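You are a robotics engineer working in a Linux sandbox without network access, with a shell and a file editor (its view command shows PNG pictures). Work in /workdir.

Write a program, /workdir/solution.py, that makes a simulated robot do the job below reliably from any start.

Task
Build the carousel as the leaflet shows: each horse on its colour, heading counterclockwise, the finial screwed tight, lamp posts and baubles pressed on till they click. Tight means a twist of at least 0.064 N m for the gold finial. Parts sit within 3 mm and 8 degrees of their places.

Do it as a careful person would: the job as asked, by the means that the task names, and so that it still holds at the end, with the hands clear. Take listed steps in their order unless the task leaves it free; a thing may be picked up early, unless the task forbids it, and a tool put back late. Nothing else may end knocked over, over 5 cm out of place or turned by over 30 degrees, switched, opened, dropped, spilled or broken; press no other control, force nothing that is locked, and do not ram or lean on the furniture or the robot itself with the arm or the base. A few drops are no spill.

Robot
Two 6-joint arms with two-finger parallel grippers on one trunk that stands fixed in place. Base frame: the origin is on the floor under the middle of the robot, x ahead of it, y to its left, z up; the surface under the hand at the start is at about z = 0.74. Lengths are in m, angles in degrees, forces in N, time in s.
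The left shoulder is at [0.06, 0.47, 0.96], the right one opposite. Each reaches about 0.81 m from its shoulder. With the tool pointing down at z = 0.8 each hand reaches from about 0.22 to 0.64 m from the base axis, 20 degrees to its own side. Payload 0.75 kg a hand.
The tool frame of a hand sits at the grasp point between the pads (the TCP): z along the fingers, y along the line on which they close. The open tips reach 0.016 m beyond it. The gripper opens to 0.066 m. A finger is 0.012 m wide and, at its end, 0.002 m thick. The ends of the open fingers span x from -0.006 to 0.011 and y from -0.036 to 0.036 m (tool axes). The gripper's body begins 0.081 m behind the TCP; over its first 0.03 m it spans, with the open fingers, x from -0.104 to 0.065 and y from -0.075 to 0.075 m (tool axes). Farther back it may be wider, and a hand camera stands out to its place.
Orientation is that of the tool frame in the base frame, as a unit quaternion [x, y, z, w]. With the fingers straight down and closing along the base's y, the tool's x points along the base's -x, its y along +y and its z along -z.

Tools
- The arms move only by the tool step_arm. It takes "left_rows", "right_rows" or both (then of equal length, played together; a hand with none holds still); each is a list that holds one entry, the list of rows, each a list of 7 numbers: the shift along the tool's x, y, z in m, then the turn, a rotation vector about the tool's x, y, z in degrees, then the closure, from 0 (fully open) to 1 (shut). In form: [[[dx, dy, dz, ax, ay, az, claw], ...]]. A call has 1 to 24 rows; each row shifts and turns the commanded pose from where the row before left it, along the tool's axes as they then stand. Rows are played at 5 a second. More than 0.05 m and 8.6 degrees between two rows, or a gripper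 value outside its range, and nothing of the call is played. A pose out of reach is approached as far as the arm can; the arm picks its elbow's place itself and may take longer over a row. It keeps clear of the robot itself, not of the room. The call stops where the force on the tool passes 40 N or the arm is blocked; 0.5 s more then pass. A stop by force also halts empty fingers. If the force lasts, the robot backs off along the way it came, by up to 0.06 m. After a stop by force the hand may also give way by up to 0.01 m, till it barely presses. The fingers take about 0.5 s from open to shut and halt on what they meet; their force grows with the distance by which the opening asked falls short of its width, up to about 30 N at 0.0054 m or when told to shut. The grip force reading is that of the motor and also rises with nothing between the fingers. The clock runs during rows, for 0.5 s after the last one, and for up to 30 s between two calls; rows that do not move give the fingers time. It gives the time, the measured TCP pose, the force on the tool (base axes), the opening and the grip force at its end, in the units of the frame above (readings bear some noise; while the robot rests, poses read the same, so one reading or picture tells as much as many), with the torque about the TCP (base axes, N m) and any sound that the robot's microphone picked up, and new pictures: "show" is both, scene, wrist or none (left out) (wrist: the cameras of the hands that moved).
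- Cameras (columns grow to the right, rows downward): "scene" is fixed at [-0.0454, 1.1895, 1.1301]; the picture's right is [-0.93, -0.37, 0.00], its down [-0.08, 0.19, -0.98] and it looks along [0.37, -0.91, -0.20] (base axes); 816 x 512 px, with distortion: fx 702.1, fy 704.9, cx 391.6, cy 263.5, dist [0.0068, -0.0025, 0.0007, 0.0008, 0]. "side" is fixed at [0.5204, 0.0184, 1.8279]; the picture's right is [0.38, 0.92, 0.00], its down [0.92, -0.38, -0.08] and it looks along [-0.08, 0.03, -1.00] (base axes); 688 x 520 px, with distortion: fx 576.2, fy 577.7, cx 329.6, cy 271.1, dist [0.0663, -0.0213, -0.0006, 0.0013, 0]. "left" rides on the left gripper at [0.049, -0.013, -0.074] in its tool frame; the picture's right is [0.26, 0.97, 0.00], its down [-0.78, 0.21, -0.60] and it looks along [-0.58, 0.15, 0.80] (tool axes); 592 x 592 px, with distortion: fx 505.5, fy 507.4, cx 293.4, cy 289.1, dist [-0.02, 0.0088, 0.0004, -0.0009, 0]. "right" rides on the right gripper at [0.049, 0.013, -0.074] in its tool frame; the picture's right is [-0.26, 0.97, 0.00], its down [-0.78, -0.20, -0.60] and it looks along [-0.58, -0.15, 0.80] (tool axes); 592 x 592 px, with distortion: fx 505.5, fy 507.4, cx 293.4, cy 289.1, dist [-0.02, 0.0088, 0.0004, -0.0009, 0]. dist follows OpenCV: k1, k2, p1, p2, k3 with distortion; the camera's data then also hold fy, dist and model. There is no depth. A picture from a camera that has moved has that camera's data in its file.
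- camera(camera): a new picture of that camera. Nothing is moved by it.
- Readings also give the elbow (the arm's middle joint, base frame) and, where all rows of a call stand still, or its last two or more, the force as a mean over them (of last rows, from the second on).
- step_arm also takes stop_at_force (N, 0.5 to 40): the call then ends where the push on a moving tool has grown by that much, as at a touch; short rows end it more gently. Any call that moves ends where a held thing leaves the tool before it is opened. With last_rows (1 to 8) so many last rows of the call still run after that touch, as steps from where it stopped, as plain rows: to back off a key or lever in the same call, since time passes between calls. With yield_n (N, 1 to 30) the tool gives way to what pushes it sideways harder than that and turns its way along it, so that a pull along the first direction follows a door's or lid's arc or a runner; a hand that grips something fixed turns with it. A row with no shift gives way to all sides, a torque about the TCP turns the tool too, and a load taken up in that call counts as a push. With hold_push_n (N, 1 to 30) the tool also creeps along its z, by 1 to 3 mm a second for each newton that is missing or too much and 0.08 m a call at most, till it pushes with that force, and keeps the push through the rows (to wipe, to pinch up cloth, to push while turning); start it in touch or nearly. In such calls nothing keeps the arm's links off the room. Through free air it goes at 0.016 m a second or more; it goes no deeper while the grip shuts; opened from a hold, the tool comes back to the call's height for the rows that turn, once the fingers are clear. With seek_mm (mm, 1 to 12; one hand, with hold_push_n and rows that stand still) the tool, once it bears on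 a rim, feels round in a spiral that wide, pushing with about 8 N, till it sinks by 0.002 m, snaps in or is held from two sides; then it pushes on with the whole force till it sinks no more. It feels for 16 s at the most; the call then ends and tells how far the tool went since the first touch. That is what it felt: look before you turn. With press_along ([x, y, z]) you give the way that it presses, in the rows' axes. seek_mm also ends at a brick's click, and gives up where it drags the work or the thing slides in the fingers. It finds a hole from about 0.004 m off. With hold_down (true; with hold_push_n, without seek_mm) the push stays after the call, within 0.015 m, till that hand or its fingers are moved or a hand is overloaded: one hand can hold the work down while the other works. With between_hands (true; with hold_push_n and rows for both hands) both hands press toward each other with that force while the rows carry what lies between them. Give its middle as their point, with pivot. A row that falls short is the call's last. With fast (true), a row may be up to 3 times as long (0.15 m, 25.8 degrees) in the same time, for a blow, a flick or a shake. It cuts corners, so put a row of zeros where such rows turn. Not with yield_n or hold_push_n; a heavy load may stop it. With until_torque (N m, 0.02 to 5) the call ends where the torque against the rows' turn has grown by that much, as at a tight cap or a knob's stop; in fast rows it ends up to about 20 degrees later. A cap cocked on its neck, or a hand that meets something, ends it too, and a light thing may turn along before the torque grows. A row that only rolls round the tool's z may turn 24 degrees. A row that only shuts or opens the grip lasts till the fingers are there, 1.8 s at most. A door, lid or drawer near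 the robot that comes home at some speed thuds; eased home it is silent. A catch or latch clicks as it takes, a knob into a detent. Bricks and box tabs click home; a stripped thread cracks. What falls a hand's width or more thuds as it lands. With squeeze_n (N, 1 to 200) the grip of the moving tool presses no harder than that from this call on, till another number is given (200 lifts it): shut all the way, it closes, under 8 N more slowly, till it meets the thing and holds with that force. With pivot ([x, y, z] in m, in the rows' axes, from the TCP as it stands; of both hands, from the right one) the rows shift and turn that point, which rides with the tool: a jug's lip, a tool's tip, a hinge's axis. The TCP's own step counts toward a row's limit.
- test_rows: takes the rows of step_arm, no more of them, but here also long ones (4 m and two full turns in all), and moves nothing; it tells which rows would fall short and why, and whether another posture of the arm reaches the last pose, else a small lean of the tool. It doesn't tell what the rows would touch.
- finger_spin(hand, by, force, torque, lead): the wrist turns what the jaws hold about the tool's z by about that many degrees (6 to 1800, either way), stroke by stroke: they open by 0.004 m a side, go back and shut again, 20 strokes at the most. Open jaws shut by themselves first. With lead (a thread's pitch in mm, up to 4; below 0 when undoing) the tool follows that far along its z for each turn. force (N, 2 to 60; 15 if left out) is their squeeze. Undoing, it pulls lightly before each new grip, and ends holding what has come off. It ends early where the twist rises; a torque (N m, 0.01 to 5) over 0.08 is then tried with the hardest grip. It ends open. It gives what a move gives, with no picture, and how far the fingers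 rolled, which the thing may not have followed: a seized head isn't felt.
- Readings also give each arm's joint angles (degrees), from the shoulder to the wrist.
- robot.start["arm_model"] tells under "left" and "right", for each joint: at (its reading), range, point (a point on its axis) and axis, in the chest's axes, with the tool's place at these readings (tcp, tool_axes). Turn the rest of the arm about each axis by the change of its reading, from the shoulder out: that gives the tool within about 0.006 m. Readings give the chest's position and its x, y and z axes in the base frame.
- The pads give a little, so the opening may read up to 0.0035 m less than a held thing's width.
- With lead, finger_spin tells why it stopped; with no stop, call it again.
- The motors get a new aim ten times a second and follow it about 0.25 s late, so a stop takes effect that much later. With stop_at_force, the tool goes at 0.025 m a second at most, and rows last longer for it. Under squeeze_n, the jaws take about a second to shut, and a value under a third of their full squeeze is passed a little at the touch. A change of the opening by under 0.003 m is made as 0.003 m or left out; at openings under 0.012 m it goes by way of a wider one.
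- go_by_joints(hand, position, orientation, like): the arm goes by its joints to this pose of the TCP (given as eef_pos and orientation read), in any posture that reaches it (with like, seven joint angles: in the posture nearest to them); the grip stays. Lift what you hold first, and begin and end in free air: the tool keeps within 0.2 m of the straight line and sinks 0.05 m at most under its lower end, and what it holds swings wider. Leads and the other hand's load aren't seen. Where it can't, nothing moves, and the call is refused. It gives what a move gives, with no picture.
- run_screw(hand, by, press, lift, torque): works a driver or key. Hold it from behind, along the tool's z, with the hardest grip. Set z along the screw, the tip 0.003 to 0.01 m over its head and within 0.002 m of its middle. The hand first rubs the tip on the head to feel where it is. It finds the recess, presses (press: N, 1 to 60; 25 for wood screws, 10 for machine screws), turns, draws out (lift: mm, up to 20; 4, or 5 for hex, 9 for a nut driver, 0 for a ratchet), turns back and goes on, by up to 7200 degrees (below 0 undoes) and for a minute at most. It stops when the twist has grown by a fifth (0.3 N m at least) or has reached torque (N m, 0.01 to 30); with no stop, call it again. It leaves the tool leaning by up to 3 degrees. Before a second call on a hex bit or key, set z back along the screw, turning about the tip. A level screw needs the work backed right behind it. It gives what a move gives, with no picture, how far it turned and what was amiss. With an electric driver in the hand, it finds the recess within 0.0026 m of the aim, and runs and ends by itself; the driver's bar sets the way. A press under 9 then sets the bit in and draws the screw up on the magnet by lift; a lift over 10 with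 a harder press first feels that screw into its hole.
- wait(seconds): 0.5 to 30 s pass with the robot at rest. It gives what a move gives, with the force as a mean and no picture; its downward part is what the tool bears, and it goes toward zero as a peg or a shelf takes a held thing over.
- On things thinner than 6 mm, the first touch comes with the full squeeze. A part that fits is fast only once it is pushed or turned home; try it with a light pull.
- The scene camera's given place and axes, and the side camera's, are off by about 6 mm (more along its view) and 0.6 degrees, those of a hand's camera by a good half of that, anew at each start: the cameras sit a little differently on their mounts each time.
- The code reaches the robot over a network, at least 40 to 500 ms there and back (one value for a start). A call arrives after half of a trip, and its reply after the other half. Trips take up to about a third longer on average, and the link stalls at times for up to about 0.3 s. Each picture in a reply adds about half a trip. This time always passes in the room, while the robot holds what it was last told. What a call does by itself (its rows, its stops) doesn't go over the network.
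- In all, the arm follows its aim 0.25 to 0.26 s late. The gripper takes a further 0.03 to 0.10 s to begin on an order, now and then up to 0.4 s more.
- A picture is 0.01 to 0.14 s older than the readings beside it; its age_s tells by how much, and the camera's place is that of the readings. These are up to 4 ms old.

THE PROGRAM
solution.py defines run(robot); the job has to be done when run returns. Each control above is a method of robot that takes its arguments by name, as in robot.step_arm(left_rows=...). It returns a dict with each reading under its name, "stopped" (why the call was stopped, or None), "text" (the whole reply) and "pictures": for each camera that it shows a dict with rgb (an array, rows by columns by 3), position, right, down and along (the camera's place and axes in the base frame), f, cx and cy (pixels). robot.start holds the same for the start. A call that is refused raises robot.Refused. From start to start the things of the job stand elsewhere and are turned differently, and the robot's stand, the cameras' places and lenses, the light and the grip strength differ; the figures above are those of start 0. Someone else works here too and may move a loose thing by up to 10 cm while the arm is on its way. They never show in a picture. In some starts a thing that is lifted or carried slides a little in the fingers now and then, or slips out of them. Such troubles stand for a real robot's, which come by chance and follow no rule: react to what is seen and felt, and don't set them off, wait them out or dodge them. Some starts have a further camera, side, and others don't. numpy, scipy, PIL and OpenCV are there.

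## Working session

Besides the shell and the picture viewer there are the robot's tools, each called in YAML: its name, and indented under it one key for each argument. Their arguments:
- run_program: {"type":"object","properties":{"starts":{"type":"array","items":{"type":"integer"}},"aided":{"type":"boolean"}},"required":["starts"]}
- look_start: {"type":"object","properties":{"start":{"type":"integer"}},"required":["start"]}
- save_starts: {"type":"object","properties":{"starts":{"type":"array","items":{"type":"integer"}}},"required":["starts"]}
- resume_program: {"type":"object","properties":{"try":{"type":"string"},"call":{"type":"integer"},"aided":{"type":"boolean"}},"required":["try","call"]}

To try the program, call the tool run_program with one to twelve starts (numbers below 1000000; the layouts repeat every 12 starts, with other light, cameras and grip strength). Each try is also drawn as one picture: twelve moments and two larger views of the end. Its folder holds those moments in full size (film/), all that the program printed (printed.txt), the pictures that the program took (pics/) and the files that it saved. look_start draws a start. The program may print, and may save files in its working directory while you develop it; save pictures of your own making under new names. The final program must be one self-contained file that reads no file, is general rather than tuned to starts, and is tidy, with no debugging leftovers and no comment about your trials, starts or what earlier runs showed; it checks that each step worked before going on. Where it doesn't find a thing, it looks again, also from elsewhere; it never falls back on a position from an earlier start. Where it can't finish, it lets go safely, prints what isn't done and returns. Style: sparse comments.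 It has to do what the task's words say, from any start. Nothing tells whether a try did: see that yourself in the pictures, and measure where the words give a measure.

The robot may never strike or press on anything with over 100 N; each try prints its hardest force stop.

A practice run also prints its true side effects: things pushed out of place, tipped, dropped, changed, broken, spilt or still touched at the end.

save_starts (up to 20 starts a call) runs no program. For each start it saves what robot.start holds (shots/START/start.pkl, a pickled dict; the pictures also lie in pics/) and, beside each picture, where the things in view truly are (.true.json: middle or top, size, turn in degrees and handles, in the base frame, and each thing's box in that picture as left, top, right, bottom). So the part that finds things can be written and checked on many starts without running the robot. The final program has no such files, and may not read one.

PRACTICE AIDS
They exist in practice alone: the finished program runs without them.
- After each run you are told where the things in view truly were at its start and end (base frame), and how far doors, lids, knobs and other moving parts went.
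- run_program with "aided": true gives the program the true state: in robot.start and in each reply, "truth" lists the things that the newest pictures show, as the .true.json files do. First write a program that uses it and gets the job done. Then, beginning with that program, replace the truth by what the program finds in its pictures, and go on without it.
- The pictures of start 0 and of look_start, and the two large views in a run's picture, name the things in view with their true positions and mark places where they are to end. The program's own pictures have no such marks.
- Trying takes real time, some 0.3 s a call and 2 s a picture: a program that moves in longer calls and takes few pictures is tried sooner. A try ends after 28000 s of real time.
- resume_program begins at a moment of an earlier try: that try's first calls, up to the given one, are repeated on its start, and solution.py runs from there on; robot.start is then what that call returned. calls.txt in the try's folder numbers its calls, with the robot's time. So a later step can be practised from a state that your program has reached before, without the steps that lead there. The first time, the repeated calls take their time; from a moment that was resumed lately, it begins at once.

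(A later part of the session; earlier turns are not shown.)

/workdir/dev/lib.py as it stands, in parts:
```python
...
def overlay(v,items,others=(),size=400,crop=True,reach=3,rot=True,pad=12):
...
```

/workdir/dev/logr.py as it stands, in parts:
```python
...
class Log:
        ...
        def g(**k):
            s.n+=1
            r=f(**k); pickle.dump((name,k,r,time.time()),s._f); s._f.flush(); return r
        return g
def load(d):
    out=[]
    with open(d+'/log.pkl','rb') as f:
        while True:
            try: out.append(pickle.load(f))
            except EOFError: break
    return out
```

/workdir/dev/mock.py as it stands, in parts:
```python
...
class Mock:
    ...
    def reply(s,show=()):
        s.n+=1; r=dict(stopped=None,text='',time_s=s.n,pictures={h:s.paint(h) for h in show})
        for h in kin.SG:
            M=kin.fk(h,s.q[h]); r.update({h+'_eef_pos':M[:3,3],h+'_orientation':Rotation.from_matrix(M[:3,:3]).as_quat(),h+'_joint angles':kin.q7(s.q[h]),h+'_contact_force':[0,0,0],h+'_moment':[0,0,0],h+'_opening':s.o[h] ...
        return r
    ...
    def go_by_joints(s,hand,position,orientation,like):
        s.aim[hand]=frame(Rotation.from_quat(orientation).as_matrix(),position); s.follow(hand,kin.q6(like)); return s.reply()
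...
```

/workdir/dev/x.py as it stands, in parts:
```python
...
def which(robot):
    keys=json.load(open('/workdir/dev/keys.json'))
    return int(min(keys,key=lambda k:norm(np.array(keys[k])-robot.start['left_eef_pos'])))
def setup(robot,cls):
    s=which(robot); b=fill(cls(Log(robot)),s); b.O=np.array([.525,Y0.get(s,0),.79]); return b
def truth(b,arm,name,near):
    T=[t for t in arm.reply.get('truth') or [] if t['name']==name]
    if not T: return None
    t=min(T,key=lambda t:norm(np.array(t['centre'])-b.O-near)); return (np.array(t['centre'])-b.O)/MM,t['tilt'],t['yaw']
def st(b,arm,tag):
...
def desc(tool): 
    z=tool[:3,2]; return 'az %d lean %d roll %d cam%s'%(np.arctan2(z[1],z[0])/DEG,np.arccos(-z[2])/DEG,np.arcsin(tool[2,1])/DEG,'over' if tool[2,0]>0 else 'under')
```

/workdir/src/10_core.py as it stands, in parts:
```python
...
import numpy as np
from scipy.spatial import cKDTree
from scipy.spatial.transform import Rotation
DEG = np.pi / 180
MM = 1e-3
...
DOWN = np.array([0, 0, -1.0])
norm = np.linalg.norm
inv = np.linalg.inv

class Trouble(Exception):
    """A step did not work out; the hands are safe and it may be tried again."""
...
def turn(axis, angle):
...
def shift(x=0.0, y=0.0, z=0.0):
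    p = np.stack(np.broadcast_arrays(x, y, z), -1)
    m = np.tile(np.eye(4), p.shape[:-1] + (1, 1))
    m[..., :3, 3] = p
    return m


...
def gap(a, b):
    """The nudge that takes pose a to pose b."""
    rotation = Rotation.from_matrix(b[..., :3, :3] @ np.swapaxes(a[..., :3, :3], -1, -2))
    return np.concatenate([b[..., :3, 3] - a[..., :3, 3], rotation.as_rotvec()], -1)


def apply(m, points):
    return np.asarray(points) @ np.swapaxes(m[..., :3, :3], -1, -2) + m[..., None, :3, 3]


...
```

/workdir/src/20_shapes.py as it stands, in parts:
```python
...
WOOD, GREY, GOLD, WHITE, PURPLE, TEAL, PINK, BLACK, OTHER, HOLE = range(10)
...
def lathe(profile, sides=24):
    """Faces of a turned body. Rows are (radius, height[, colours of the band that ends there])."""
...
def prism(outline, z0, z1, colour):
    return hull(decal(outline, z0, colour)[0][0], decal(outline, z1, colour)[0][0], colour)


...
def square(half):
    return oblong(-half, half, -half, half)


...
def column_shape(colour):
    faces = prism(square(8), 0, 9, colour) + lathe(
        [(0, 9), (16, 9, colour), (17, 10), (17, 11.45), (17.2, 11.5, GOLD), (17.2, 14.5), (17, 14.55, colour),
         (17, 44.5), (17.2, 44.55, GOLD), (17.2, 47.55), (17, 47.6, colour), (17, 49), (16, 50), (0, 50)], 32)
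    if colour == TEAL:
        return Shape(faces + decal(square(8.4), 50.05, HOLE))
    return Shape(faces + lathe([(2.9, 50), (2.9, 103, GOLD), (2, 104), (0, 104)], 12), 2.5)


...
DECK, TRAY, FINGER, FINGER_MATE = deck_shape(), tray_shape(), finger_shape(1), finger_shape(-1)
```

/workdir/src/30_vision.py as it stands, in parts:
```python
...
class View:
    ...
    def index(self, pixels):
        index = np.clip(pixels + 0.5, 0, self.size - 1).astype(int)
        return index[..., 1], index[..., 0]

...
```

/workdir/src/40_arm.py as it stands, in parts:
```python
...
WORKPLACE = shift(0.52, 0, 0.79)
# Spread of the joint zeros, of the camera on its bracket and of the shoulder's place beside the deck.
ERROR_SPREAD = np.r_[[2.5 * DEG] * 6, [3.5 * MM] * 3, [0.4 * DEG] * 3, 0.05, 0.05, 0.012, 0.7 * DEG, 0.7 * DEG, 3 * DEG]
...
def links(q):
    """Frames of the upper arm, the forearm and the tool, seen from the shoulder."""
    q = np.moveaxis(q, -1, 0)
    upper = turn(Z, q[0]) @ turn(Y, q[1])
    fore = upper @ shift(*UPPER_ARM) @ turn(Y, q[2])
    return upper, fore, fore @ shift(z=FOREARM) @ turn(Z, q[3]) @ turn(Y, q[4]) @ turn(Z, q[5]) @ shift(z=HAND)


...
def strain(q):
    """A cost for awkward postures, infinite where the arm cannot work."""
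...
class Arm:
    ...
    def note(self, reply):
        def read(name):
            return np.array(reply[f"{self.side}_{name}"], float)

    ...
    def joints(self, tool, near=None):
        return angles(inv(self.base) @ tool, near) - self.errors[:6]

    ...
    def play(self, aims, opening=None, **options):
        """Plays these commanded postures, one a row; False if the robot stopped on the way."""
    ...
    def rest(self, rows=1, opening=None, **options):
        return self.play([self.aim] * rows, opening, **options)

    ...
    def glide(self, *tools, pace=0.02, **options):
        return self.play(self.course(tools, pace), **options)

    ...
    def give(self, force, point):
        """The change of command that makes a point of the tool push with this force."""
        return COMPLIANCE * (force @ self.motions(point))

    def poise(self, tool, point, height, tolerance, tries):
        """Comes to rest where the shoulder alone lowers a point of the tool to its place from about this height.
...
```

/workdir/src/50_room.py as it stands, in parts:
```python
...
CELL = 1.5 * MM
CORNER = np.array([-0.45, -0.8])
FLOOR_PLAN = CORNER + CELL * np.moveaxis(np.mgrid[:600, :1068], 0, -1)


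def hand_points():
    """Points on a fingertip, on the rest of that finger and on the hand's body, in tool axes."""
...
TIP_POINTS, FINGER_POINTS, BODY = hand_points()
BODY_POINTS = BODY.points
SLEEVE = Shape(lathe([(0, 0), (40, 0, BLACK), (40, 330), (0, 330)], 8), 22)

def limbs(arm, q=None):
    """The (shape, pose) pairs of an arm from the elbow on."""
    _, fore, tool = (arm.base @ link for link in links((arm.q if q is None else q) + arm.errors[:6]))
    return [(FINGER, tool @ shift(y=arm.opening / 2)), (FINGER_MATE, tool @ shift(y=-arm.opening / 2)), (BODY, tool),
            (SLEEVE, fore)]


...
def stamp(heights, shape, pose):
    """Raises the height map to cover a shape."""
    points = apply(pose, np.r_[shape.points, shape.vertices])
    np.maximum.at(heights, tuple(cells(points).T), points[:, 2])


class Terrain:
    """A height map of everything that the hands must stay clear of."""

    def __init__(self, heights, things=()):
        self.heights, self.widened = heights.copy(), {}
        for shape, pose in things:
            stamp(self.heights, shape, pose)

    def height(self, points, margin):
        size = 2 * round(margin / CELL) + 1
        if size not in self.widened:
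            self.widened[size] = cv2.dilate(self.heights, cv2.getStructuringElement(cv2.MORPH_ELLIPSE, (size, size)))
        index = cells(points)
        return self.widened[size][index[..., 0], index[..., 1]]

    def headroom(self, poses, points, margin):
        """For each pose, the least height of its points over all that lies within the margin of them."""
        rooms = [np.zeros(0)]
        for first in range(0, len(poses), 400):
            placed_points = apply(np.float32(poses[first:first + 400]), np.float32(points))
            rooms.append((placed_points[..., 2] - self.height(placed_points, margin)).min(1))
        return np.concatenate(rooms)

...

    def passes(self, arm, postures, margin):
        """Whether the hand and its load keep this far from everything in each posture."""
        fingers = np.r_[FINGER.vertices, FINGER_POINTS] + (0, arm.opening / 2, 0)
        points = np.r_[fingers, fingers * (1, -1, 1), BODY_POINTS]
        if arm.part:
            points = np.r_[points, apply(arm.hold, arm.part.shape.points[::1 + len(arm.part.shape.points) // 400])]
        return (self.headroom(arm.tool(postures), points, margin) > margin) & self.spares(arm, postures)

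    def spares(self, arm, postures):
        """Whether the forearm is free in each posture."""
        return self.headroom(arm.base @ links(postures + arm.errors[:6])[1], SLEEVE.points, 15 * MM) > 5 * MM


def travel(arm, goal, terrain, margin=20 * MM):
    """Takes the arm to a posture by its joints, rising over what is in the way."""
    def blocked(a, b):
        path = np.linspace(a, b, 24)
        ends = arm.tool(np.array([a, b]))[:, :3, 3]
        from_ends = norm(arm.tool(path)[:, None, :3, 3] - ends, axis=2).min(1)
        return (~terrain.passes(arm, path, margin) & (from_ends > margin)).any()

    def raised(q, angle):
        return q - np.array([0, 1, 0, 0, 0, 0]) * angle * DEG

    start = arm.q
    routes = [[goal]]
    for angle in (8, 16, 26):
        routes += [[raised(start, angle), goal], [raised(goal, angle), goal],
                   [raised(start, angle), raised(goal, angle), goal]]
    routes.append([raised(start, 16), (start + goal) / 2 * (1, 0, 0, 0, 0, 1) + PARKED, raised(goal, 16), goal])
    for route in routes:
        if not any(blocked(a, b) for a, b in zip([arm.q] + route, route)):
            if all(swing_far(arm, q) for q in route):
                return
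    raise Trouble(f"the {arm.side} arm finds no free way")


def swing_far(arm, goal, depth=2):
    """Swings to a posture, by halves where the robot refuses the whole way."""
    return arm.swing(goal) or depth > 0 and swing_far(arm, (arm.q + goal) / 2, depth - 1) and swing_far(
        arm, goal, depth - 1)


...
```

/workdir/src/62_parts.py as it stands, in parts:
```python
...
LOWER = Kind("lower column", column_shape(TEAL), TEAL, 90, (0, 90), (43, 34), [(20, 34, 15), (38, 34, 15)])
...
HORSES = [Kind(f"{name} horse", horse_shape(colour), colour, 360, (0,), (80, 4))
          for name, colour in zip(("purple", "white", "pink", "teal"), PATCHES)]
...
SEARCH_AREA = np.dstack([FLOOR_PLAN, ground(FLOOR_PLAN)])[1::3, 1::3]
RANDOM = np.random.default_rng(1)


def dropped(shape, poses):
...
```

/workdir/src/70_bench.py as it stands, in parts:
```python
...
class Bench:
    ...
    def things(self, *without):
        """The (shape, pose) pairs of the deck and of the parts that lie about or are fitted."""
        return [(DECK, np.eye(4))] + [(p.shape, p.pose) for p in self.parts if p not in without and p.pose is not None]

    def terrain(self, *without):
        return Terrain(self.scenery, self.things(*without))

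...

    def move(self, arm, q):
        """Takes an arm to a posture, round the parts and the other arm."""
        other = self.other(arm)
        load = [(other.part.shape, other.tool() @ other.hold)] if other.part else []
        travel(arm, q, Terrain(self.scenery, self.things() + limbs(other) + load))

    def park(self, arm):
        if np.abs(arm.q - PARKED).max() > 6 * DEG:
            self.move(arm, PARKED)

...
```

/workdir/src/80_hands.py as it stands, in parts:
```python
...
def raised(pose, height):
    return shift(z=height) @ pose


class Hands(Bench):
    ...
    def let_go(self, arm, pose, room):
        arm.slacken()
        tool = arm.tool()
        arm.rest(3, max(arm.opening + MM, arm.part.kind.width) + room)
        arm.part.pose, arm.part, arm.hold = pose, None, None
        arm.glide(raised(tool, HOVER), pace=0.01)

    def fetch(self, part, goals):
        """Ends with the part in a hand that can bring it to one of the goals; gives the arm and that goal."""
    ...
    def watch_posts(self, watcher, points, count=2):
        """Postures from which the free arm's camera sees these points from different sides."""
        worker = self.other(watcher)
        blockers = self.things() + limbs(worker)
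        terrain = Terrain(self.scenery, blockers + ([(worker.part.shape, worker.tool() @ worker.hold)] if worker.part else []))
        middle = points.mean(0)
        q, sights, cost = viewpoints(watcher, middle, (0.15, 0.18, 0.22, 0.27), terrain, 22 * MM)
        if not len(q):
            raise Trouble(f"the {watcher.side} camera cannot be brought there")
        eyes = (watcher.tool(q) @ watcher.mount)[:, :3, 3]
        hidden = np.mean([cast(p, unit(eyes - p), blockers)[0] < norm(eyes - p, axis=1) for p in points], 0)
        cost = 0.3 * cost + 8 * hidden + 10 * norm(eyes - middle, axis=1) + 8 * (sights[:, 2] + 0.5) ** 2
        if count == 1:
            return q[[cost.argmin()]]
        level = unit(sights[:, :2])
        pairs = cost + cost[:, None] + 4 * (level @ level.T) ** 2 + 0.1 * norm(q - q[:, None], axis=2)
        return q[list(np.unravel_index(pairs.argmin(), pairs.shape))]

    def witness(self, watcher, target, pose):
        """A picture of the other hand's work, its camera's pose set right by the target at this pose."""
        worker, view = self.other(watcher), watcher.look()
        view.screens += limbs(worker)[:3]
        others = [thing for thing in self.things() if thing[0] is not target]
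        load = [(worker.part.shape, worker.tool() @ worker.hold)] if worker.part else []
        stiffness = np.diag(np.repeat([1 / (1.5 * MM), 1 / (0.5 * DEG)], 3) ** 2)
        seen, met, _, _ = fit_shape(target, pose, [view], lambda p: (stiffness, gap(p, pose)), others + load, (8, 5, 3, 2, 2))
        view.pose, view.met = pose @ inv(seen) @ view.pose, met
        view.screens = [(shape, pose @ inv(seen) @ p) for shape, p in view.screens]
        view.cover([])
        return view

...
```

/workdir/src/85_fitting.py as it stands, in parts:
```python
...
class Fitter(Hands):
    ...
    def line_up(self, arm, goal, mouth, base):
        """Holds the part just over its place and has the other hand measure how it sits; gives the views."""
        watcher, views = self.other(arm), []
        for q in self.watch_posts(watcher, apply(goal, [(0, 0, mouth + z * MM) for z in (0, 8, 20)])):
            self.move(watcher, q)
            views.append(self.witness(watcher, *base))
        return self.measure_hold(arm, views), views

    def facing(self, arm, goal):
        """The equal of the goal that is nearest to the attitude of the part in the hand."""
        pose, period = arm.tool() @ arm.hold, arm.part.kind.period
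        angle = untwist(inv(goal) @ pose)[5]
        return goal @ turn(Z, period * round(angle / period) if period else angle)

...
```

View /workdir/v/m.png

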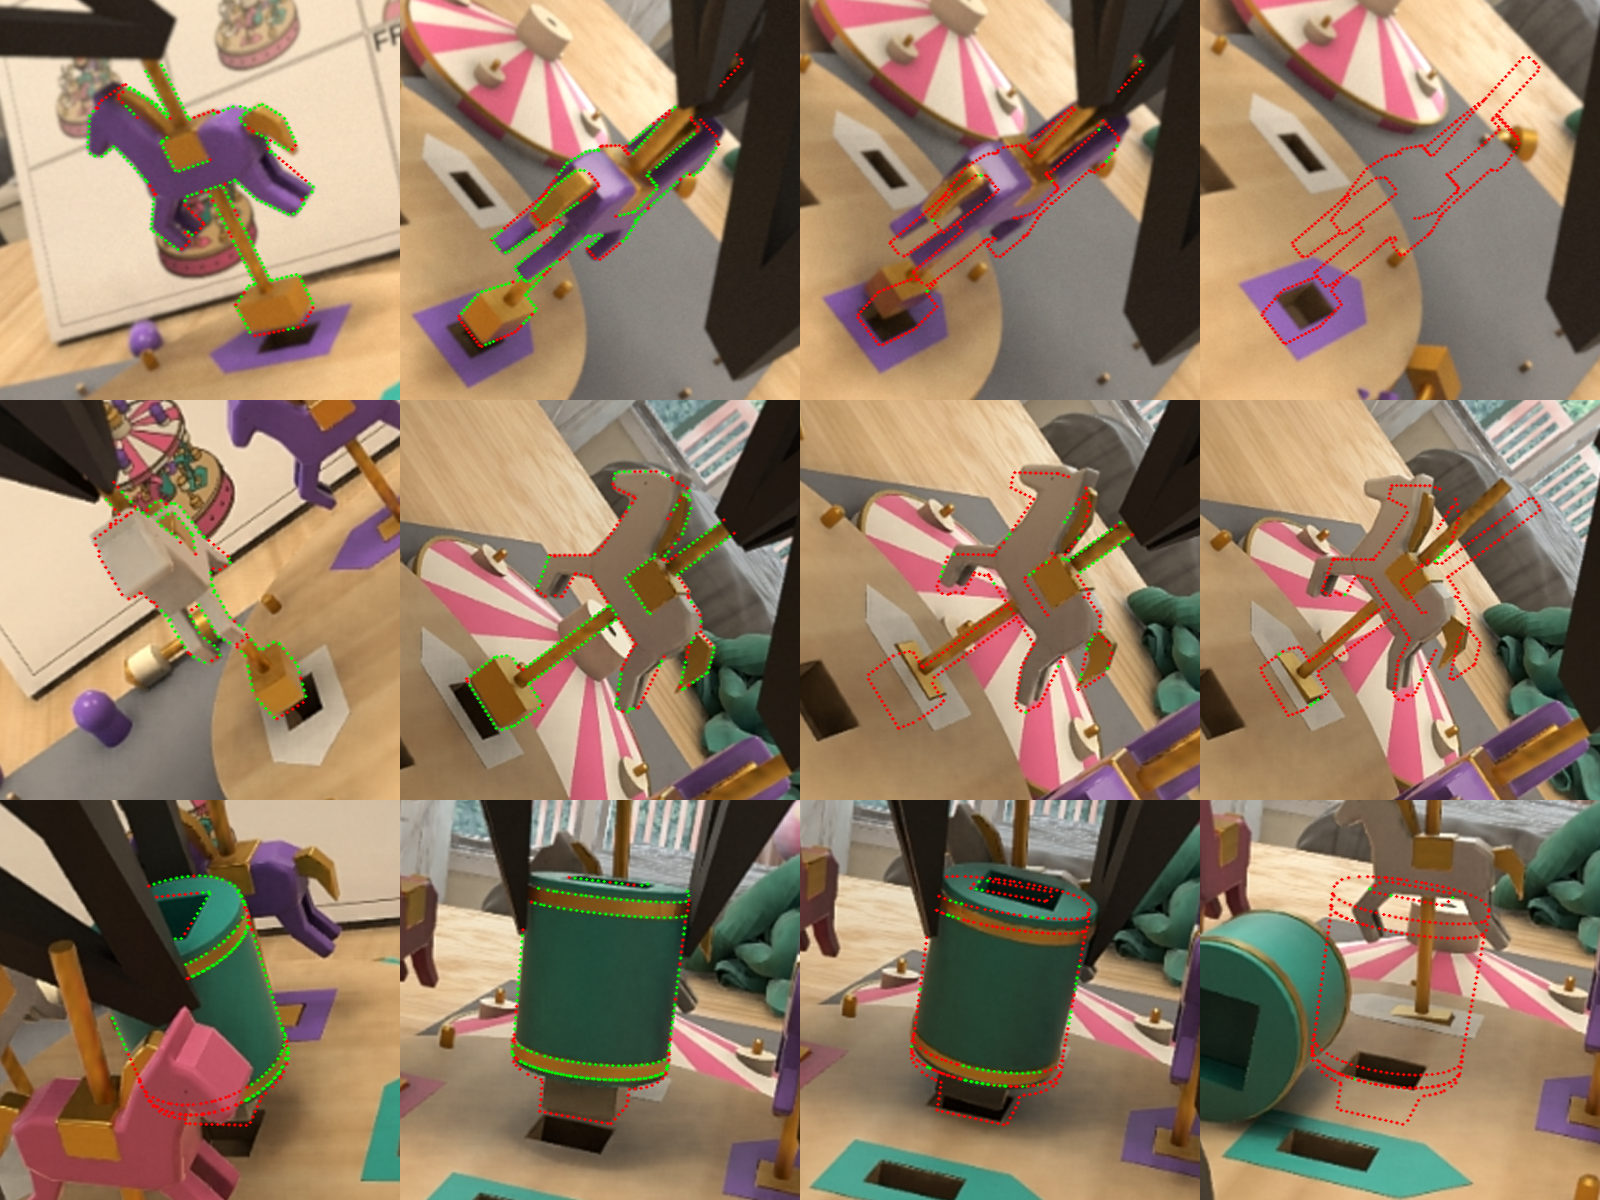

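```bash
cd /workdir
python3 - <<'EOF'
p='/workdir/src/50_room.py'; s=open(p).read()
old=s[s.index('class Terrain:'):s.index('    def height(self')]
s=s.replace(old,'''class Terrain:
    """A height map of everything that the hands must stay clear of, and the things that hang above it."""

    def __init__(self, heights, things=(), hanging=()):
        self.heights, self.widened = heights.copy(), {}
        for shape, pose in things:
            stamp(self.heights, shape, pose)
        self.hanging = hanging and cKDTree(np.concatenate([apply(pose, shape.points[:600]) for shape, pose in hanging]))

''')
old=s[s.index('    def passes(self'):s.index('    def spares(self')]
s=s.replace(old,'''    def passes(self, arm, postures, margin):
        """Whether the hand and its load keep this far from everything in each posture."""
        fingers = np.r_[FINGER.vertices, FINGER_POINTS] + (0, arm.opening / 2, 0)
        points = np.r_[fingers, fingers * (1, -1, 1), BODY_POINTS]
        if arm.part:
            points = np.r_[points, apply(arm.hold, arm.part.shape.points[:400])]
        tools = arm.tool(postures)
        free = (self.headroom(tools, points, margin) > margin) & self.spares(arm, postures)
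        if self.hanging:
            sleeves = arm.base @ links(postures[free] + arm.errors[:6])[1]
            limb = np.concatenate([apply(tools[free], points[::2]), apply(sleeves, SLEEVE.points)], 1)
            free[free] = np.isinf(self.hanging.query(limb, distance_upper_bound=margin + 12 * MM)[0]).all(1)
        return free

''')
old=s[s.index('def travel('):s.index('def swing_far(')]
s=s.replace(old,'''def detours(arm, q):
    """Postures above and behind this one."""
    lifted = q - np.array([6, 14, 26])[:, None] * DEG * SHOULDER
    backed = arm.joints(shift(z=np.array([0.01, 0.04, 0.06])) @ arm.tool(q) @ shift(z=np.array([-0.04, -0.04, -0.1])), q)
    return np.r_[lifted, backed, [np.r_[q[0], PARKED[1:5], q[5]]]]


def travel(arm, goal, terrain):
    """Takes the arm to a posture by its joints, round what is in the way; False if it is stopped."""
    def level(postures):
        return sum(terrain.passes(arm, postures, margin) for margin in TRAVEL_MARGINS)

    def blocked(a, b):
        path = np.linspace(a, b, 3 + int(norm((b - a) * JOINT_WEIGHTS) / (1.2 * DEG)))
        from_ends = norm(arm.tool(path)[:, None, :3, 3] - arm.tool(ends)[:, :3, 3], axis=2)
        needed = np.minimum((end_levels + np.maximum(from_ends // (20 * MM) - 1, -0.5)).min(1), len(TRAVEL_MARGINS))
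        return (level(path) < np.floor(needed)).any()

    ends = np.array([arm.q, goal])
    end_levels = level(ends)
    nodes = np.r_[detours(arm, arm.q), detours(arm, goal)]
    share = RANDOM.uniform(0, 1, (80, 1))
    scatter = RANDOM.normal((0, -12, 0, 0, 0, 0), (14, 14, 20, 25, 25, 25), (80, 6)) * DEG
    nodes = np.r_[nodes, share * arm.q + (1 - share) * goal + scatter]
    nodes = nodes[np.isfinite(strain(nodes + arm.errors[:6]))]
    nodes = np.r_[ends, nodes[terrain.passes(arm, nodes, TRAVEL_MARGINS[-1])]]
    lengths = norm((nodes - nodes[:, None]) * JOINT_WEIGHTS, axis=2) + 20 * DEG
    here, checked = 0, set()
    for _ in range(300):
        costs, onward = dijkstra(lengths, indices=1, return_predecessors=True)
        if not np.isfinite(costs[here]):
            break
        route = [here]
        while route[-1] != 1:
            route.append(onward[route[-1]])
        a, b = next((leg for leg in zip(route, route[1:]) if leg not in checked), route[:2])
        if (a, b) not in checked:
            checked.add((a, b))
            if not blocked(nodes[a], nodes[b]):
                continue
        elif swing_far(arm, nodes[b]):
            if b == 1 or arm.reply["stopped"]:
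                return not arm.reply["stopped"]
            here = b
            continue
        lengths[a, b] = lengths[b, a] = np.inf
    raise Trouble(f"the {arm.side} arm finds no free way")


''')
s=s.replace("FLOOR_PLAN = CORNER + CELL * np.moveaxis(np.mgrid[:600, :1068], 0, -1)\n","""FLOOR_PLAN = CORNER + CELL * np.moveaxis(np.mgrid[:600, :1068], 0, -1)
TRAVEL_MARGINS = np.array([3, 10, 20]) * MM
JOINT_WEIGHTS = np.array([1, 1, 0.8, 0.35, 0.35, 0.2])
""")
s=s.replace('''def limbs(arm, q=None):
    """The (shape, pose) pairs of an arm from the elbow on."""
    _, fore, tool = (arm.base @ link for link in links((arm.q if q is None else q) + arm.errors[:6]))
    return [(FINGER, tool @ shift(y=arm.opening / 2)), (FINGER_MATE, tool @ shift(y=-arm.opening / 2)), (BODY, tool),
            (SLEEVE, fore)]
''','''def limbs(arm):
    """The (shape, pose) pairs of an arm from the elbow on."""
    _, fore, tool = (arm.base @ link for link in links(arm.q + arm.errors[:6]))
    return [(FINGER, tool @ shift(y=arm.opening / 2)), (FINGER_MATE, tool @ shift(y=-arm.opening / 2)), (BODY, tool),
            (SLEEVE, fore)]


def load(arm):
    return [(arm.part.shape, arm.tool() @ arm.hold)] if arm.part else []
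'''.replace('def load(','def burden('))
open(p,'w').write(s)
p='/workdir/src/10_core.py'; s=open(p).read()
s=s.replace("from scipy.spatial import cKDTree","from scipy.sparse.csgraph import dijkstra\nfrom scipy.spatial import cKDTree").replace("norm = np.linalg.norm\n","RANDOM = np.random.default_rng(1)\nnorm = np.linalg.norm\n"); open(p,'w').write(s)
p='/workdir/src/62_parts.py'; s=open(p).read()
s=s.replace("RANDOM = np.random.default_rng(1)\n",""); open(p,'w').write(s)
p='/workdir/src/70_bench.py'; s=open(p).read()
old=s[s.index('    def move(self'):s.index('    def park(')]
s=s.replace(old,'''    def surroundings(self, arm):
        other = self.other(arm)
        return Terrain(self.scenery, self.things(), limbs(other) + burden(other))

    def move(self, arm, q):
        """Takes an arm to a posture, round the parts and the other arm."""
        if not travel(arm, q, self.surroundings(arm)):
            raise Trouble(f"the {arm.side} arm was stopped on its way")

''')
open(p,'w').write(s)
p='/workdir/src/80_hands.py'; s=open(p).read()
s=s.replace("""        terrain = Terrain(self.scenery, blockers + ([(worker.part.shape, worker.tool() @ worker.hold)] if worker.part else []))
""","").replace("(0.15, 0.18, 0.22, 0.27), terrain, 22 * MM)","(0.15, 0.18, 0.22, 0.27), self.surroundings(watcher), 22 * MM)")
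s=s.replace("""        load = [(worker.part.shape, worker.tool() @ worker.hold)] if worker.part else []
""","").replace("others + load,","others + burden(worker),")
open(p,'w').write(s)
p='/workdir/src/20_shapes.py'; s=open(p).read()
s=s.replace("faces = prism(square(8), 0, 9, colour) + lathe(","faces = prism(square(8), 0, 9, WOOD) + lathe("); open(p,'w').write(s)
p='/workdir/dev/x.py'; s=open(p).read()
s=s.replace("def setup(robot,cls):\n","def setup(robot,cls):\n    sys.stdout=open('out.txt','w',buffering=1)\n"); open(p,'w').write(s)
EOF
cat > solution.py <<'EOF'
import sys; sys.path.insert(0,'/workdir/dev')
from x import *
def off(arm,goal): g=gap(goal,arm.tool()@arm.hold); return '%s %s'%(np.round(g[:3]/MM,1),np.round(g[3:]/DEG,1))
def gj(a,aim):
    tool=a.shoulder@links(aim)[2]
    a.note(a.robot.go_by_joints(hand=a.side,position=tool[:3,3].tolist(),orientation=Rotation.from_matrix(tool[:3,:3]).as_quat().tolist(),like=np.insert(aim*a.signs/DEG,2,0).tolist())); a.aim=aim
def noise(b):
    a=b.arms[1]; q=np.array([52,43,68,-63,42,-82.])*DEG
    b.move(a,q); a.play([a.q-sag(a.q)]*2); q=a.q.copy(); c=a.aim.copy()
    def rep(tag): print(tag,a.reply['time_s'],np.round((a.q-q)/DEG,2),np.round((apply(a.tool(),[PAD_END])-apply(a.tool(q),[PAD_END]))[0]@turn(Z,q[0])[:3,:3]/MM,1),np.round(a.wrench[:3]@turn(Z,q[0])[:3,:3],1))
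    for i in range(7):
        gj(a,c-FRICTION-1*DEG); gj(a,c+FRICTION); rep('again')
    gj(a,a.q-sag(a.q)+SHOULDER*FRICTION); rep('centre')
    for i in range(10): gj(a,a.aim+SHOULDER*.1*DEG); rep('shoulder')
    for i in range(10): gj(a,a.aim+np.eye(6)[0]*.06*DEG); rep('waist')
    for i in range(10): gj(a,a.aim+np.eye(6)[2]*.1*DEG); rep('elbow')
def install(b,part,goals,mouth,base,r,push):
    arm,goal=b.fetch(part,goals); st(b,arm,'fetched '+part.kind.name); print(desc(goal@inv(arm.hold)))
    b.move(arm,arm.joints(raised(goal,mouth+HOVER)@inv(arm.hold)))
    arm.glide(raised(goal,mouth+6*MM)@inv(arm.hold)); h0=arm.hold
    q,views=b.line_up(arm,goal,mouth,base); print('q %.2f'%q,np.round([v.met for v in views],2),'hold change',np.round(gap(arm.tool()@h0,arm.tool()@arm.hold)/np.repeat([MM,DEG],3),1))
    ims=[overlay(v,[(part.shape,arm.tool()@arm.hold)],size=400,pad=30) for v in views]
    goal=b.facing(arm,goal); pt=arm.hold[:3,3]; w=b.other(arm); a=RANDOM.uniform(0,6.3); o=shift(r*MM*np.cos(a),r*MM*np.sin(a))
    arm.poise(raised(o@goal,mouth)@inv(arm.hold),pt,1.5*MM,.8*MM,4); print('poised',off(arm,goal))
    arm.rest(2,hold_push_n=push,seek_mm=4,press_along=(DOWN@arm.tool()[:3,:3]).tolist()); st(b,arm,'sought'); print(off(arm,goal))
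    v=b.witness(w,*base); ims.append(overlay(v,[(part.shape,arm.tool()@arm.hold)],size=400,pad=30))
    b.let_go(arm,goal,RELEASE_ROOM); st(b,arm,'left')
    v=b.witness(w,*base); ims.append(overlay(v,[(part.shape,goal)],size=400,pad=30)); print('TRUE',truth(b,w,part.kind.name,goal[:3,3]))
    cv2.imwrite('o%03d.png'%b.robot.n,np.hstack(ims))
def run(robot):
    b=setup(robot,Fitter); s=b.layout; D=(DECK,np.eye(4)); P=lambda k:[p for p in b.parts if p.kind is k]
    if s==4:
        noise(b)
        goals=[shift(.047,y) for y in (.047,-.047)]+[shift(-.047,y) for y in (.047,-.047)]
        for i in (2,4):
            install(b,b.parts[i],np.array(goals[:2]),5.3*MM,D,1.5,14); goals=[g for g in goals if norm(g[:3,3]-b.parts[i].pose[:3,3])>.01]
        return
    install(b,P(LOWER)[0],shift(z=-.009)[None],9*MM,D,1.5,5)
    for k in (0,1): install(b,P(HORSES[k])[0],(turn(Z,k*90*DEG)@shift(.048,0,-.010)@turn(Z,90*DEG))[None],10*MM,D,1.5,4)
EOF
```

```text
(no output)
```

run_program:
  starts: [4,5]
  aided: true

```text
start 4: the program ran to its end; ended at 149 s after 102 calls; force stops 0; side effects: none; picture: runs/014_start4/film.png
truly, at the start (base frame, m): pink horse middle [0.403, -0.268, 0.784], turned 68.0 degrees; teal horse middle [0.465, -0.145, 0.789], turned -90.0 degrees; purple horse middle [0.53, -0.145, 0.789], turned -90.0 degrees; white horse middle [0.53, -0.23, 0.789], turned -90.0 degrees; lower column middle [0.329, -0.373, 0.765], turned -146.0 degrees; upper column middle [0.341, -0.063, 0.792], turned 151.0 degrees; striped canopy middle [0.51, 0.18, 0.775], turned -90.0 degrees; lamp post middle [0.656, -0.185, 0.753], turned -60.0 degrees; lamp post middle [0.625, -0.068, 0.759], turned -22.0 degrees; lamp post middle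 [0.64, -0.222, 0.759], turned -74.0 degrees; lamp post middle [0.615, -0.302, 0.759], turned -3.0 degrees; gold finial middle [0.475, 0.308, 0.764], turned -32.0 degrees; purple bauble middle [0.611, 0.281, 0.76], turned 17.0 degrees; purple bauble middle [0.564, 0.297, 0.76], turned 66.0 degrees; purple bauble middle [0.682, 0.232, 0.748], turned 82.0 degrees; purple bauble middle [0.637, 0.094, 0.76], turned -37.0 degrees
truly, at the end (base frame, m): pink horse middle [0.403, -0.268, 0.784], turned 68.0 degrees; teal horse middle [0.465, -0.144, 0.789], turned -90.0 degrees; purple horse middle [0.53, -0.144, 0.789], turned -90.0 degrees; white horse middle [0.53, -0.229, 0.789], turned -90.0 degrees; lower column middle [0.329, -0.373, 0.765], turned -146.0 degrees; upper column middle [0.341, -0.063, 0.792], turned 151.0 degrees; striped canopy middle [0.544, 0.166, 0.775], turned -89.0 degrees; lamp post middle [0.655, -0.185, 0.753], turned -85.0 degrees; lamp post middle [0.572, -0.047, 0.813], turned 169.0 degrees; lamp post middle [0.64, -0.222, 0.759], turned -74.0 degrees; lamp post middle [0.497, 0.056, 0.797], turned 49.0 degrees; gold finial middle [0.475, 0.308, 0.764], turned -32.0 degrees; purple bauble middle [0.611, 0.281, 0.76], turned 17.0 degrees; purple bauble middle [0.564, 0.297, 0.76], turned 66.0 degrees; purple bauble middle [0.682, 0.232, 0.748], turned 82.0 degrees; purple bauble middle [0.637, 0.094, 0.76], turned -37.0 degrees

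start 5: the program ran to its end; ended at 186 s after 100 calls; force stops 0; side effects: none; picture: runs/014_start5/film.png
truly, at the start (base frame, m): pink horse middle [0.465, -0.23, 0.789], turned -90.0 degrees; teal horse middle [0.357, 0.0, 0.784], turned 0.0 degrees; purple horse middle [0.402, -0.081, 0.784], turned -87.0 degrees; white horse middle [0.53, -0.23, 0.789], turned -90.0 degrees; lower column middle [0.414, -0.408, 0.765], turned 160.0 degrees; upper column middle [0.342, -0.184, 0.757], turned 81.0 degrees; striped canopy middle [0.422, 0.226, 0.775], turned 16.0 degrees; lamp post middle [0.566, -0.174, 0.759], turned 9.0 degrees; lamp post middle [0.662, -0.084, 0.747], turned 0.0 degrees; lamp post middle [0.667, -0.178, 0.747], turned -28.0 degrees; lamp post middle [0.59, -0.267, 0.759], turned -14.0 degrees; gold finial middle [0.511, 0.344, 0.749], turned -162.0 degrees; purple bauble middle [0.601, 0.297, 0.76], turned 120.0 degrees; purple bauble middle [0.626, 0.233, 0.76], turned -10.0 degrees; purple bauble middle [0.631, 0.013, 0.76], turned -102.0 degrees; purple bauble middle [0.671, 0.133, 0.748], turned 112.0 degrees
truly, at the end (base frame, m): pink horse middle [0.465, -0.229, 0.789], turned -90.0 degrees; teal horse middle [0.357, 0.0, 0.784], turned 0.0 degrees; purple horse middle [0.573, 0.008, 0.824], turned 90.0 degrees; white horse middle [0.521, 0.048, 0.824], turned -180.0 degrees; lower column middle [0.525, 0.0, 0.805], turned 90.0 degrees; upper column middle [0.342, -0.184, 0.757], turned 81.0 degrees; striped canopy middle [0.422, 0.226, 0.775], turned 16.0 degrees; lamp post middle [0.566, -0.174, 0.759], turned 9.0 degrees; lamp post middle [0.662, -0.084, 0.747], turned 0.0 degrees; lamp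 post middle [0.667, -0.178, 0.747], turned -28.0 degrees; lamp post middle [0.59, -0.267, 0.759], turned -14.0 degrees; gold finial middle [0.511, 0.344, 0.749], turned -162.0 degrees; purple bauble middle [0.601, 0.297, 0.76], turned 120.0 degrees; purple bauble middle [0.626, 0.233, 0.76], turned -10.0 degrees; purple bauble middle [0.631, 0.013, 0.76], turned -102.0 degrees; purple bauble middle [0.671, 0.133, 0.748], turned 112.0 degrees
```

```bash
cd /workdir && cat runs/014_start4/out.txt runs/014_start5/out.txt | cut -c1-420
```

```text
again 5.3 [ 0.05 -0.11  0.07  0.04 -0.2  -0.28] [0.5 1.1 0.8] [ 1.1 -0.6  2.4]
again 7.1 [ 0.05 -0.13  0.12 -0.1  -0.1   0.31] [0.1 0.7 0.9] [ 0.7 -0.7  2.9]
again 8.9 [ 0.05 -0.11  0.06  0.03 -0.04  0.02] [0.  0.7 0.8] [1.6 0.4 1.6]
again 10.6 [ 0.19  0.09 -0.18 -0.17  0.26  0.27] [0.5 1.3 0.6] [1.5 0.7 2.7]
again 12.4 [ 0.06 -0.08  0.11 -0.28 -0.16  0.11] [0.5 0.8 0.8] [0.4 0.  2.2]
again 14.2 [ 0.19  0.07 -0.23  0.05  0.33  0.18] [0.3 1.4 0.6] [ 0.7 -0.6  2.6]
again 16.0 [ 0.14 -0.01 -0.04 -0.19  0.1   0.08] [0.4 1.2 0.9] [ 0.1 -0.4  3.3]
centre 16.9 [ 0.11 -0.04  0.27  0.33  0.06 -0.34] [-1.2  1.5 -2.1] [-12.2  -0.4   1.3]
shoulder 17.7 [ 0.17  0.1   0.27 -0.34  0.17  0.21] [-0.9  1.1 -2.3] [-6.9 -0.1  2.4]
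shoulder 18.6 [ 0.19  0.17  0.22 -0.52  0.24  0.45] [-0.8  1.  -2.4] [-5.1  0.1  2. ]
shoulder 19.4 [ 0.17  0.52 -0.01 -0.07  0.45  0.3 ] [-1.2  0.7 -5.7] [-12.   -0.2   1. ]
shoulder 20.3 [ 0.16  0.52  0.04 -0.13  0.42  0.36] [-1.3  0.6 -6. ] [-5.8  0.   2. ]
shoulder 21.1 [0.13 0.47 0.14 0.05 0.16 0.11] [-1.1  1.2 -6.5] [-7.5 -0.5  1.1]
shoulder 22.0 [0.16 0.67 0.02 0.13 0.23 0.06] [-1.1  1.3 -8.1] [-10.1  -0.2   1. ]
shoulder 22.8 [ 0.13  0.79  0.06  0.21  0.08 -0.02] [-1.   1.5 -9.8] [-7.6  0.2  3.1]
shoulder 23.7 [ 0.16  0.85  0.21 -0.23 -0.04  0.34] [ -0.9   1.6 -10.6] [-5.8 -0.3  2.7]
shoulder 24.5 [ 0.13  0.86  0.17  0.03 -0.06  0.12] [ -1.    1.6 -11. ] [-8.6 -0.1  1.3]
shoulder 25.4 [ 0.13  1.06  0.05  0.36  0.09 -0.17] [ -1.4   1.6 -13.2] [-10.7   0.7   2.3]
waist 26.2 [ 0.13  1.06  0.05  0.36  0.09 -0.17] [ -1.4   1.6 -13.2] [-9.1 -0.6  1.1]
waist 27.0 [ 0.12  1.05  0.08  0.35  0.08 -0.15] [ -1.5   1.5 -13.2] [-6.3 -0.4  1.7]
waist 27.9 [ 0.12  1.07  0.06  0.35  0.22 -0.11] [ -1.9   1.1 -13.4] [-11.6  -0.8   1.3]
waist 28.7 [ 0.15  1.14  0.01  0.2   0.35 -0.03] [ -1.9   1.  -13.4] [-12.3  -0.2   1.2]
waist 29.6 [ 0.17  1.16 -0.03  0.21  0.38 -0.04] [ -1.8   1.2 -13.4] [-11.1  -0.3   1. ]
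waist 30.4 [ 0.3   1.12  0.04  0.17  0.42 -0.02] [ -1.8   2.5 -13.4] [-9.2 -0.6  1.7]
waist 31.3 [ 0.35  1.1   0.06 -0.22  0.32  0.24] [ -1.1   2.9 -12.4] [-8.  -1.   2.3]
waist 32.1 [ 0.39  1.11  0.07 -0.36 -0.07  0.34] [  0.1   4.1 -12.2] [-0.9 -0.1  2.8]
waist 32.9 [ 0.46  1.17 -0.1  -0.17  0.14  0.12] [  0.1   4.7 -12.3] [-4.5 -0.4  1.6]
waist 33.8 [ 0.48  1.18 -0.11 -0.17  0.16  0.12] [  0.1   4.8 -12.3] [-5.6 -0.4  1.5]
elbow 34.6 [ 0.46  1.13  0.03 -0.28  0.    0.3 ] [  0.1   4.9 -12.5] [-0.4 -0.5  1.6]
elbow 35.5 [ 0.48  1.16 -0.03 -0.25  0.03  0.27] [  0.3   5.  -12.5] [ 1.6 -1.1  1.6]
elbow 36.3 [ 0.48  1.16 -0.03 -0.25  0.03  0.27] [  0.3   5.  -12.5] [ 0.4 -0.3  1.9]
elbow 37.2 [ 0.46  1.1   0.27 -0.34 -0.16  0.38] [ -0.3   5.2 -13.7] [ 3.6 -1.2  2.8]
elbow 38.0 [ 0.46  1.12  0.5  -0.57 -0.22  0.55] [ -0.9   5.1 -15. ] [ 3.4 -0.9  1.4]
elbow 38.9 [ 0.54  1.13  0.56 -0.11  0.4   0.23] [ -3.1   4.9 -16.5] [-8.7 -0.2  0.4]
elbow 39.7 [ 0.53  1.13  0.61 -0.17  0.22  0.25] [ -2.8   5.2 -16.7] [-6.1 -0.7  1.7]
elbow 40.5 [ 0.55  1.15  0.59 -0.27  0.13  0.4 ] [ -2.4   5.5 -16.6] [-0.1  0.   1.3]
elbow 41.4 [ 0.55  1.15  0.59 -0.27  0.13  0.4 ] [ -2.4   5.5 -16.6] [0.8 0.4 2.1]
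elbow 42.2 [ 0.58  1.2   0.64 -0.52  0.07  0.55] [ -2.1   5.8 -17. ] [ 2.8 -0.3  2.6]
 59 t61 fetched lamp post r op12.5 g33 F[14.  8. -4.] part [111.3 -46.1  25.3] tilt [-23.1 -52.4]
az 0 lean 54 roll 1 camover
q 0.79 [0.77 0.83] hold change [ 0.7  0.  -1.6 -0.1  0.7  0. ]
poised [-0.8  0.1  6.9] [0.4 0.1 0.2]
 72 t86 sought r op12.5 g33 F[-1. -1.  1.] part [ 48.5 -46.5  -0.1] tilt [-1.5 -0.9] STOP stopped in row 2 (right hand): it sank and bears again, or is held from two sides; the commanded pose is now the measured one {'the right tool went since the first touch': [0.0006, -0.0001, -0.0016], 'heard': 'snap', 'stopped in row 2 (right hand)': 'it sank and bears again, or is held from two sides; the commanded pose is now t
[ 1.5  0.5 -0.1] [ 0.9 -1.5 -0.3]
 76 t90 left r op18.6 g0 F[ 6.  8. -5.] tool [ 38.  -43.2  93.4]
TRUE (array([ 47., -47.,  23.]), 0, 169.0)
 87 t108 fetched lamp post r op12.5 g33 F[ 2. -0. -5.] part [  89.3 -279.3   24. ] tilt [ -2.1 -57.2]
az 8 lean 61 roll -1 camover
q 0.74 [0.85 0.71] hold change [ 1.2  0.5 -1.1 -0.4  1.2  0. ]
poised [-1.3  1.6  6.3] [0.3 0.  0. ]
 97 t143 sought r op12.5 g33 F[ 0.  2. 11.] part [-46.9  51.    3.5] tilt [-1.7 -1.1] {'the right tool went since the first touch': [0.0001, 0.0011, -0.0023]}
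[0.1 4.  3.5] [ 1.1 -1.7 -0.2]
101 t148 left r op18.6 g0 F[ 5. 10. -6.] tool [-62.3  44.8  56.5]
TRUE (array([-28.,  56.,   7.]), 90, 49.0)
  9 t14 fetched lower column r op33.2 g33 F[-1.  1. -5.] part [-113.7 -408.7   -2.4] tilt [0.3 0.2]
az 63 lean 26 roll -1 camover
q 0.73 [0.85 0.8 ] hold change [ 1.4 -0.7 -0.2 -0.5 -1.1 -0.8]
poised [ 2.6 -0.4 11.6] [ 0.3 -0.2  0.1]
 20 t38 sought r op33.0 g33 F[-7. -6.  0.] part [  1.9   0.5 -10.5] tilt [-0.4 -0.9] STOP stopped in row 2 (right hand): it sank and bears again, or is held from two sides; the commanded pose is now the measured one {'the right tool went since the first touch': [-0.0014, -0.0005, -0.0102], 'stopped in row 2 (right hand)': 'it sank and bears again, or is held from two sides; the commanded pose is now the measured one'
[ 1.9  0.5 -1.5] [ 0.9 -0.4 -0.2]
 24 t42 left r op38.9 g0 F[-1. -1. -5.] tool [ 2.6 -2.1 98.3]
TRUE (array([ 0.,  0., 15.]), 0, 90.0)
 53 t92 fetched purple horse l op2.6 g33 F[-1.  0. -5.] part [-172.2   94.7   -9.4] tilt [-0.   0.1]
az -53 lean 40 roll 0 camover
q 0.55 [0.73 0.79] hold change [ 0.1  0.2 -0.8  0.1  0.1 -0.1]
poised [-1.4 -0.9 10.6] [-0.1  0.1 -0. ]
 64 t128 sought l op2.6 g33 F[ 4. -3.  6.] part [ 50.2  -1.4 -11.4] tilt [-1.   0.8] {'the left tool went since the first touch': [-0.0001, 0.0002, -0.001]}
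[ 2.2 -1.4 -1.4] [-0.8 -1.   0.4]
 68 t133 left l op9.5 g0 F[ 3. -1. -5.] tool [42.3  6.9 92.1]
TRUE (array([48.,  8., 34.]), 5, 90.0)
 78 t152 fetched white horse r op2.6 g33 F[-0. -0. -4.] part [   4.3 -226.7   -4.9] tilt [-0.5  0.2]
az 29 lean 40 roll 0 camover
q 0.69 [0.75 0.81] hold change [ 0.9 -0.2 -1.7 -0.3 -0.6 -0.3]
poised [ 1.5  1.1 12.2] [ 0.1 -0.3  0.2]
 95 t181 sought r op2.6 g33 F[-2. -3.  0.] part [ -0.1  47.5 -11.1] tilt [-0.3 -0.4] STOP stopped in row 2 (right hand): it sank and bears again, or is held from two sides; the commanded pose is now the measured one {'the right tool went since the first touch': [-0.0022, -0.0025, -0.0095], 'stopped in row 2 (right hand)': 'it sank and bears again, or is held from two sides; the commanded pose is now the measured one'
[-0.1 -0.5 -1.1] [ 0.4 -0.3  0.1]
 99 t185 left r op9.5 g0 F[-0.  0. -5.] tool [ -4.8  44.9 133.8]
TRUE (array([-4., 48., 34.]), 0, -180.0)
```

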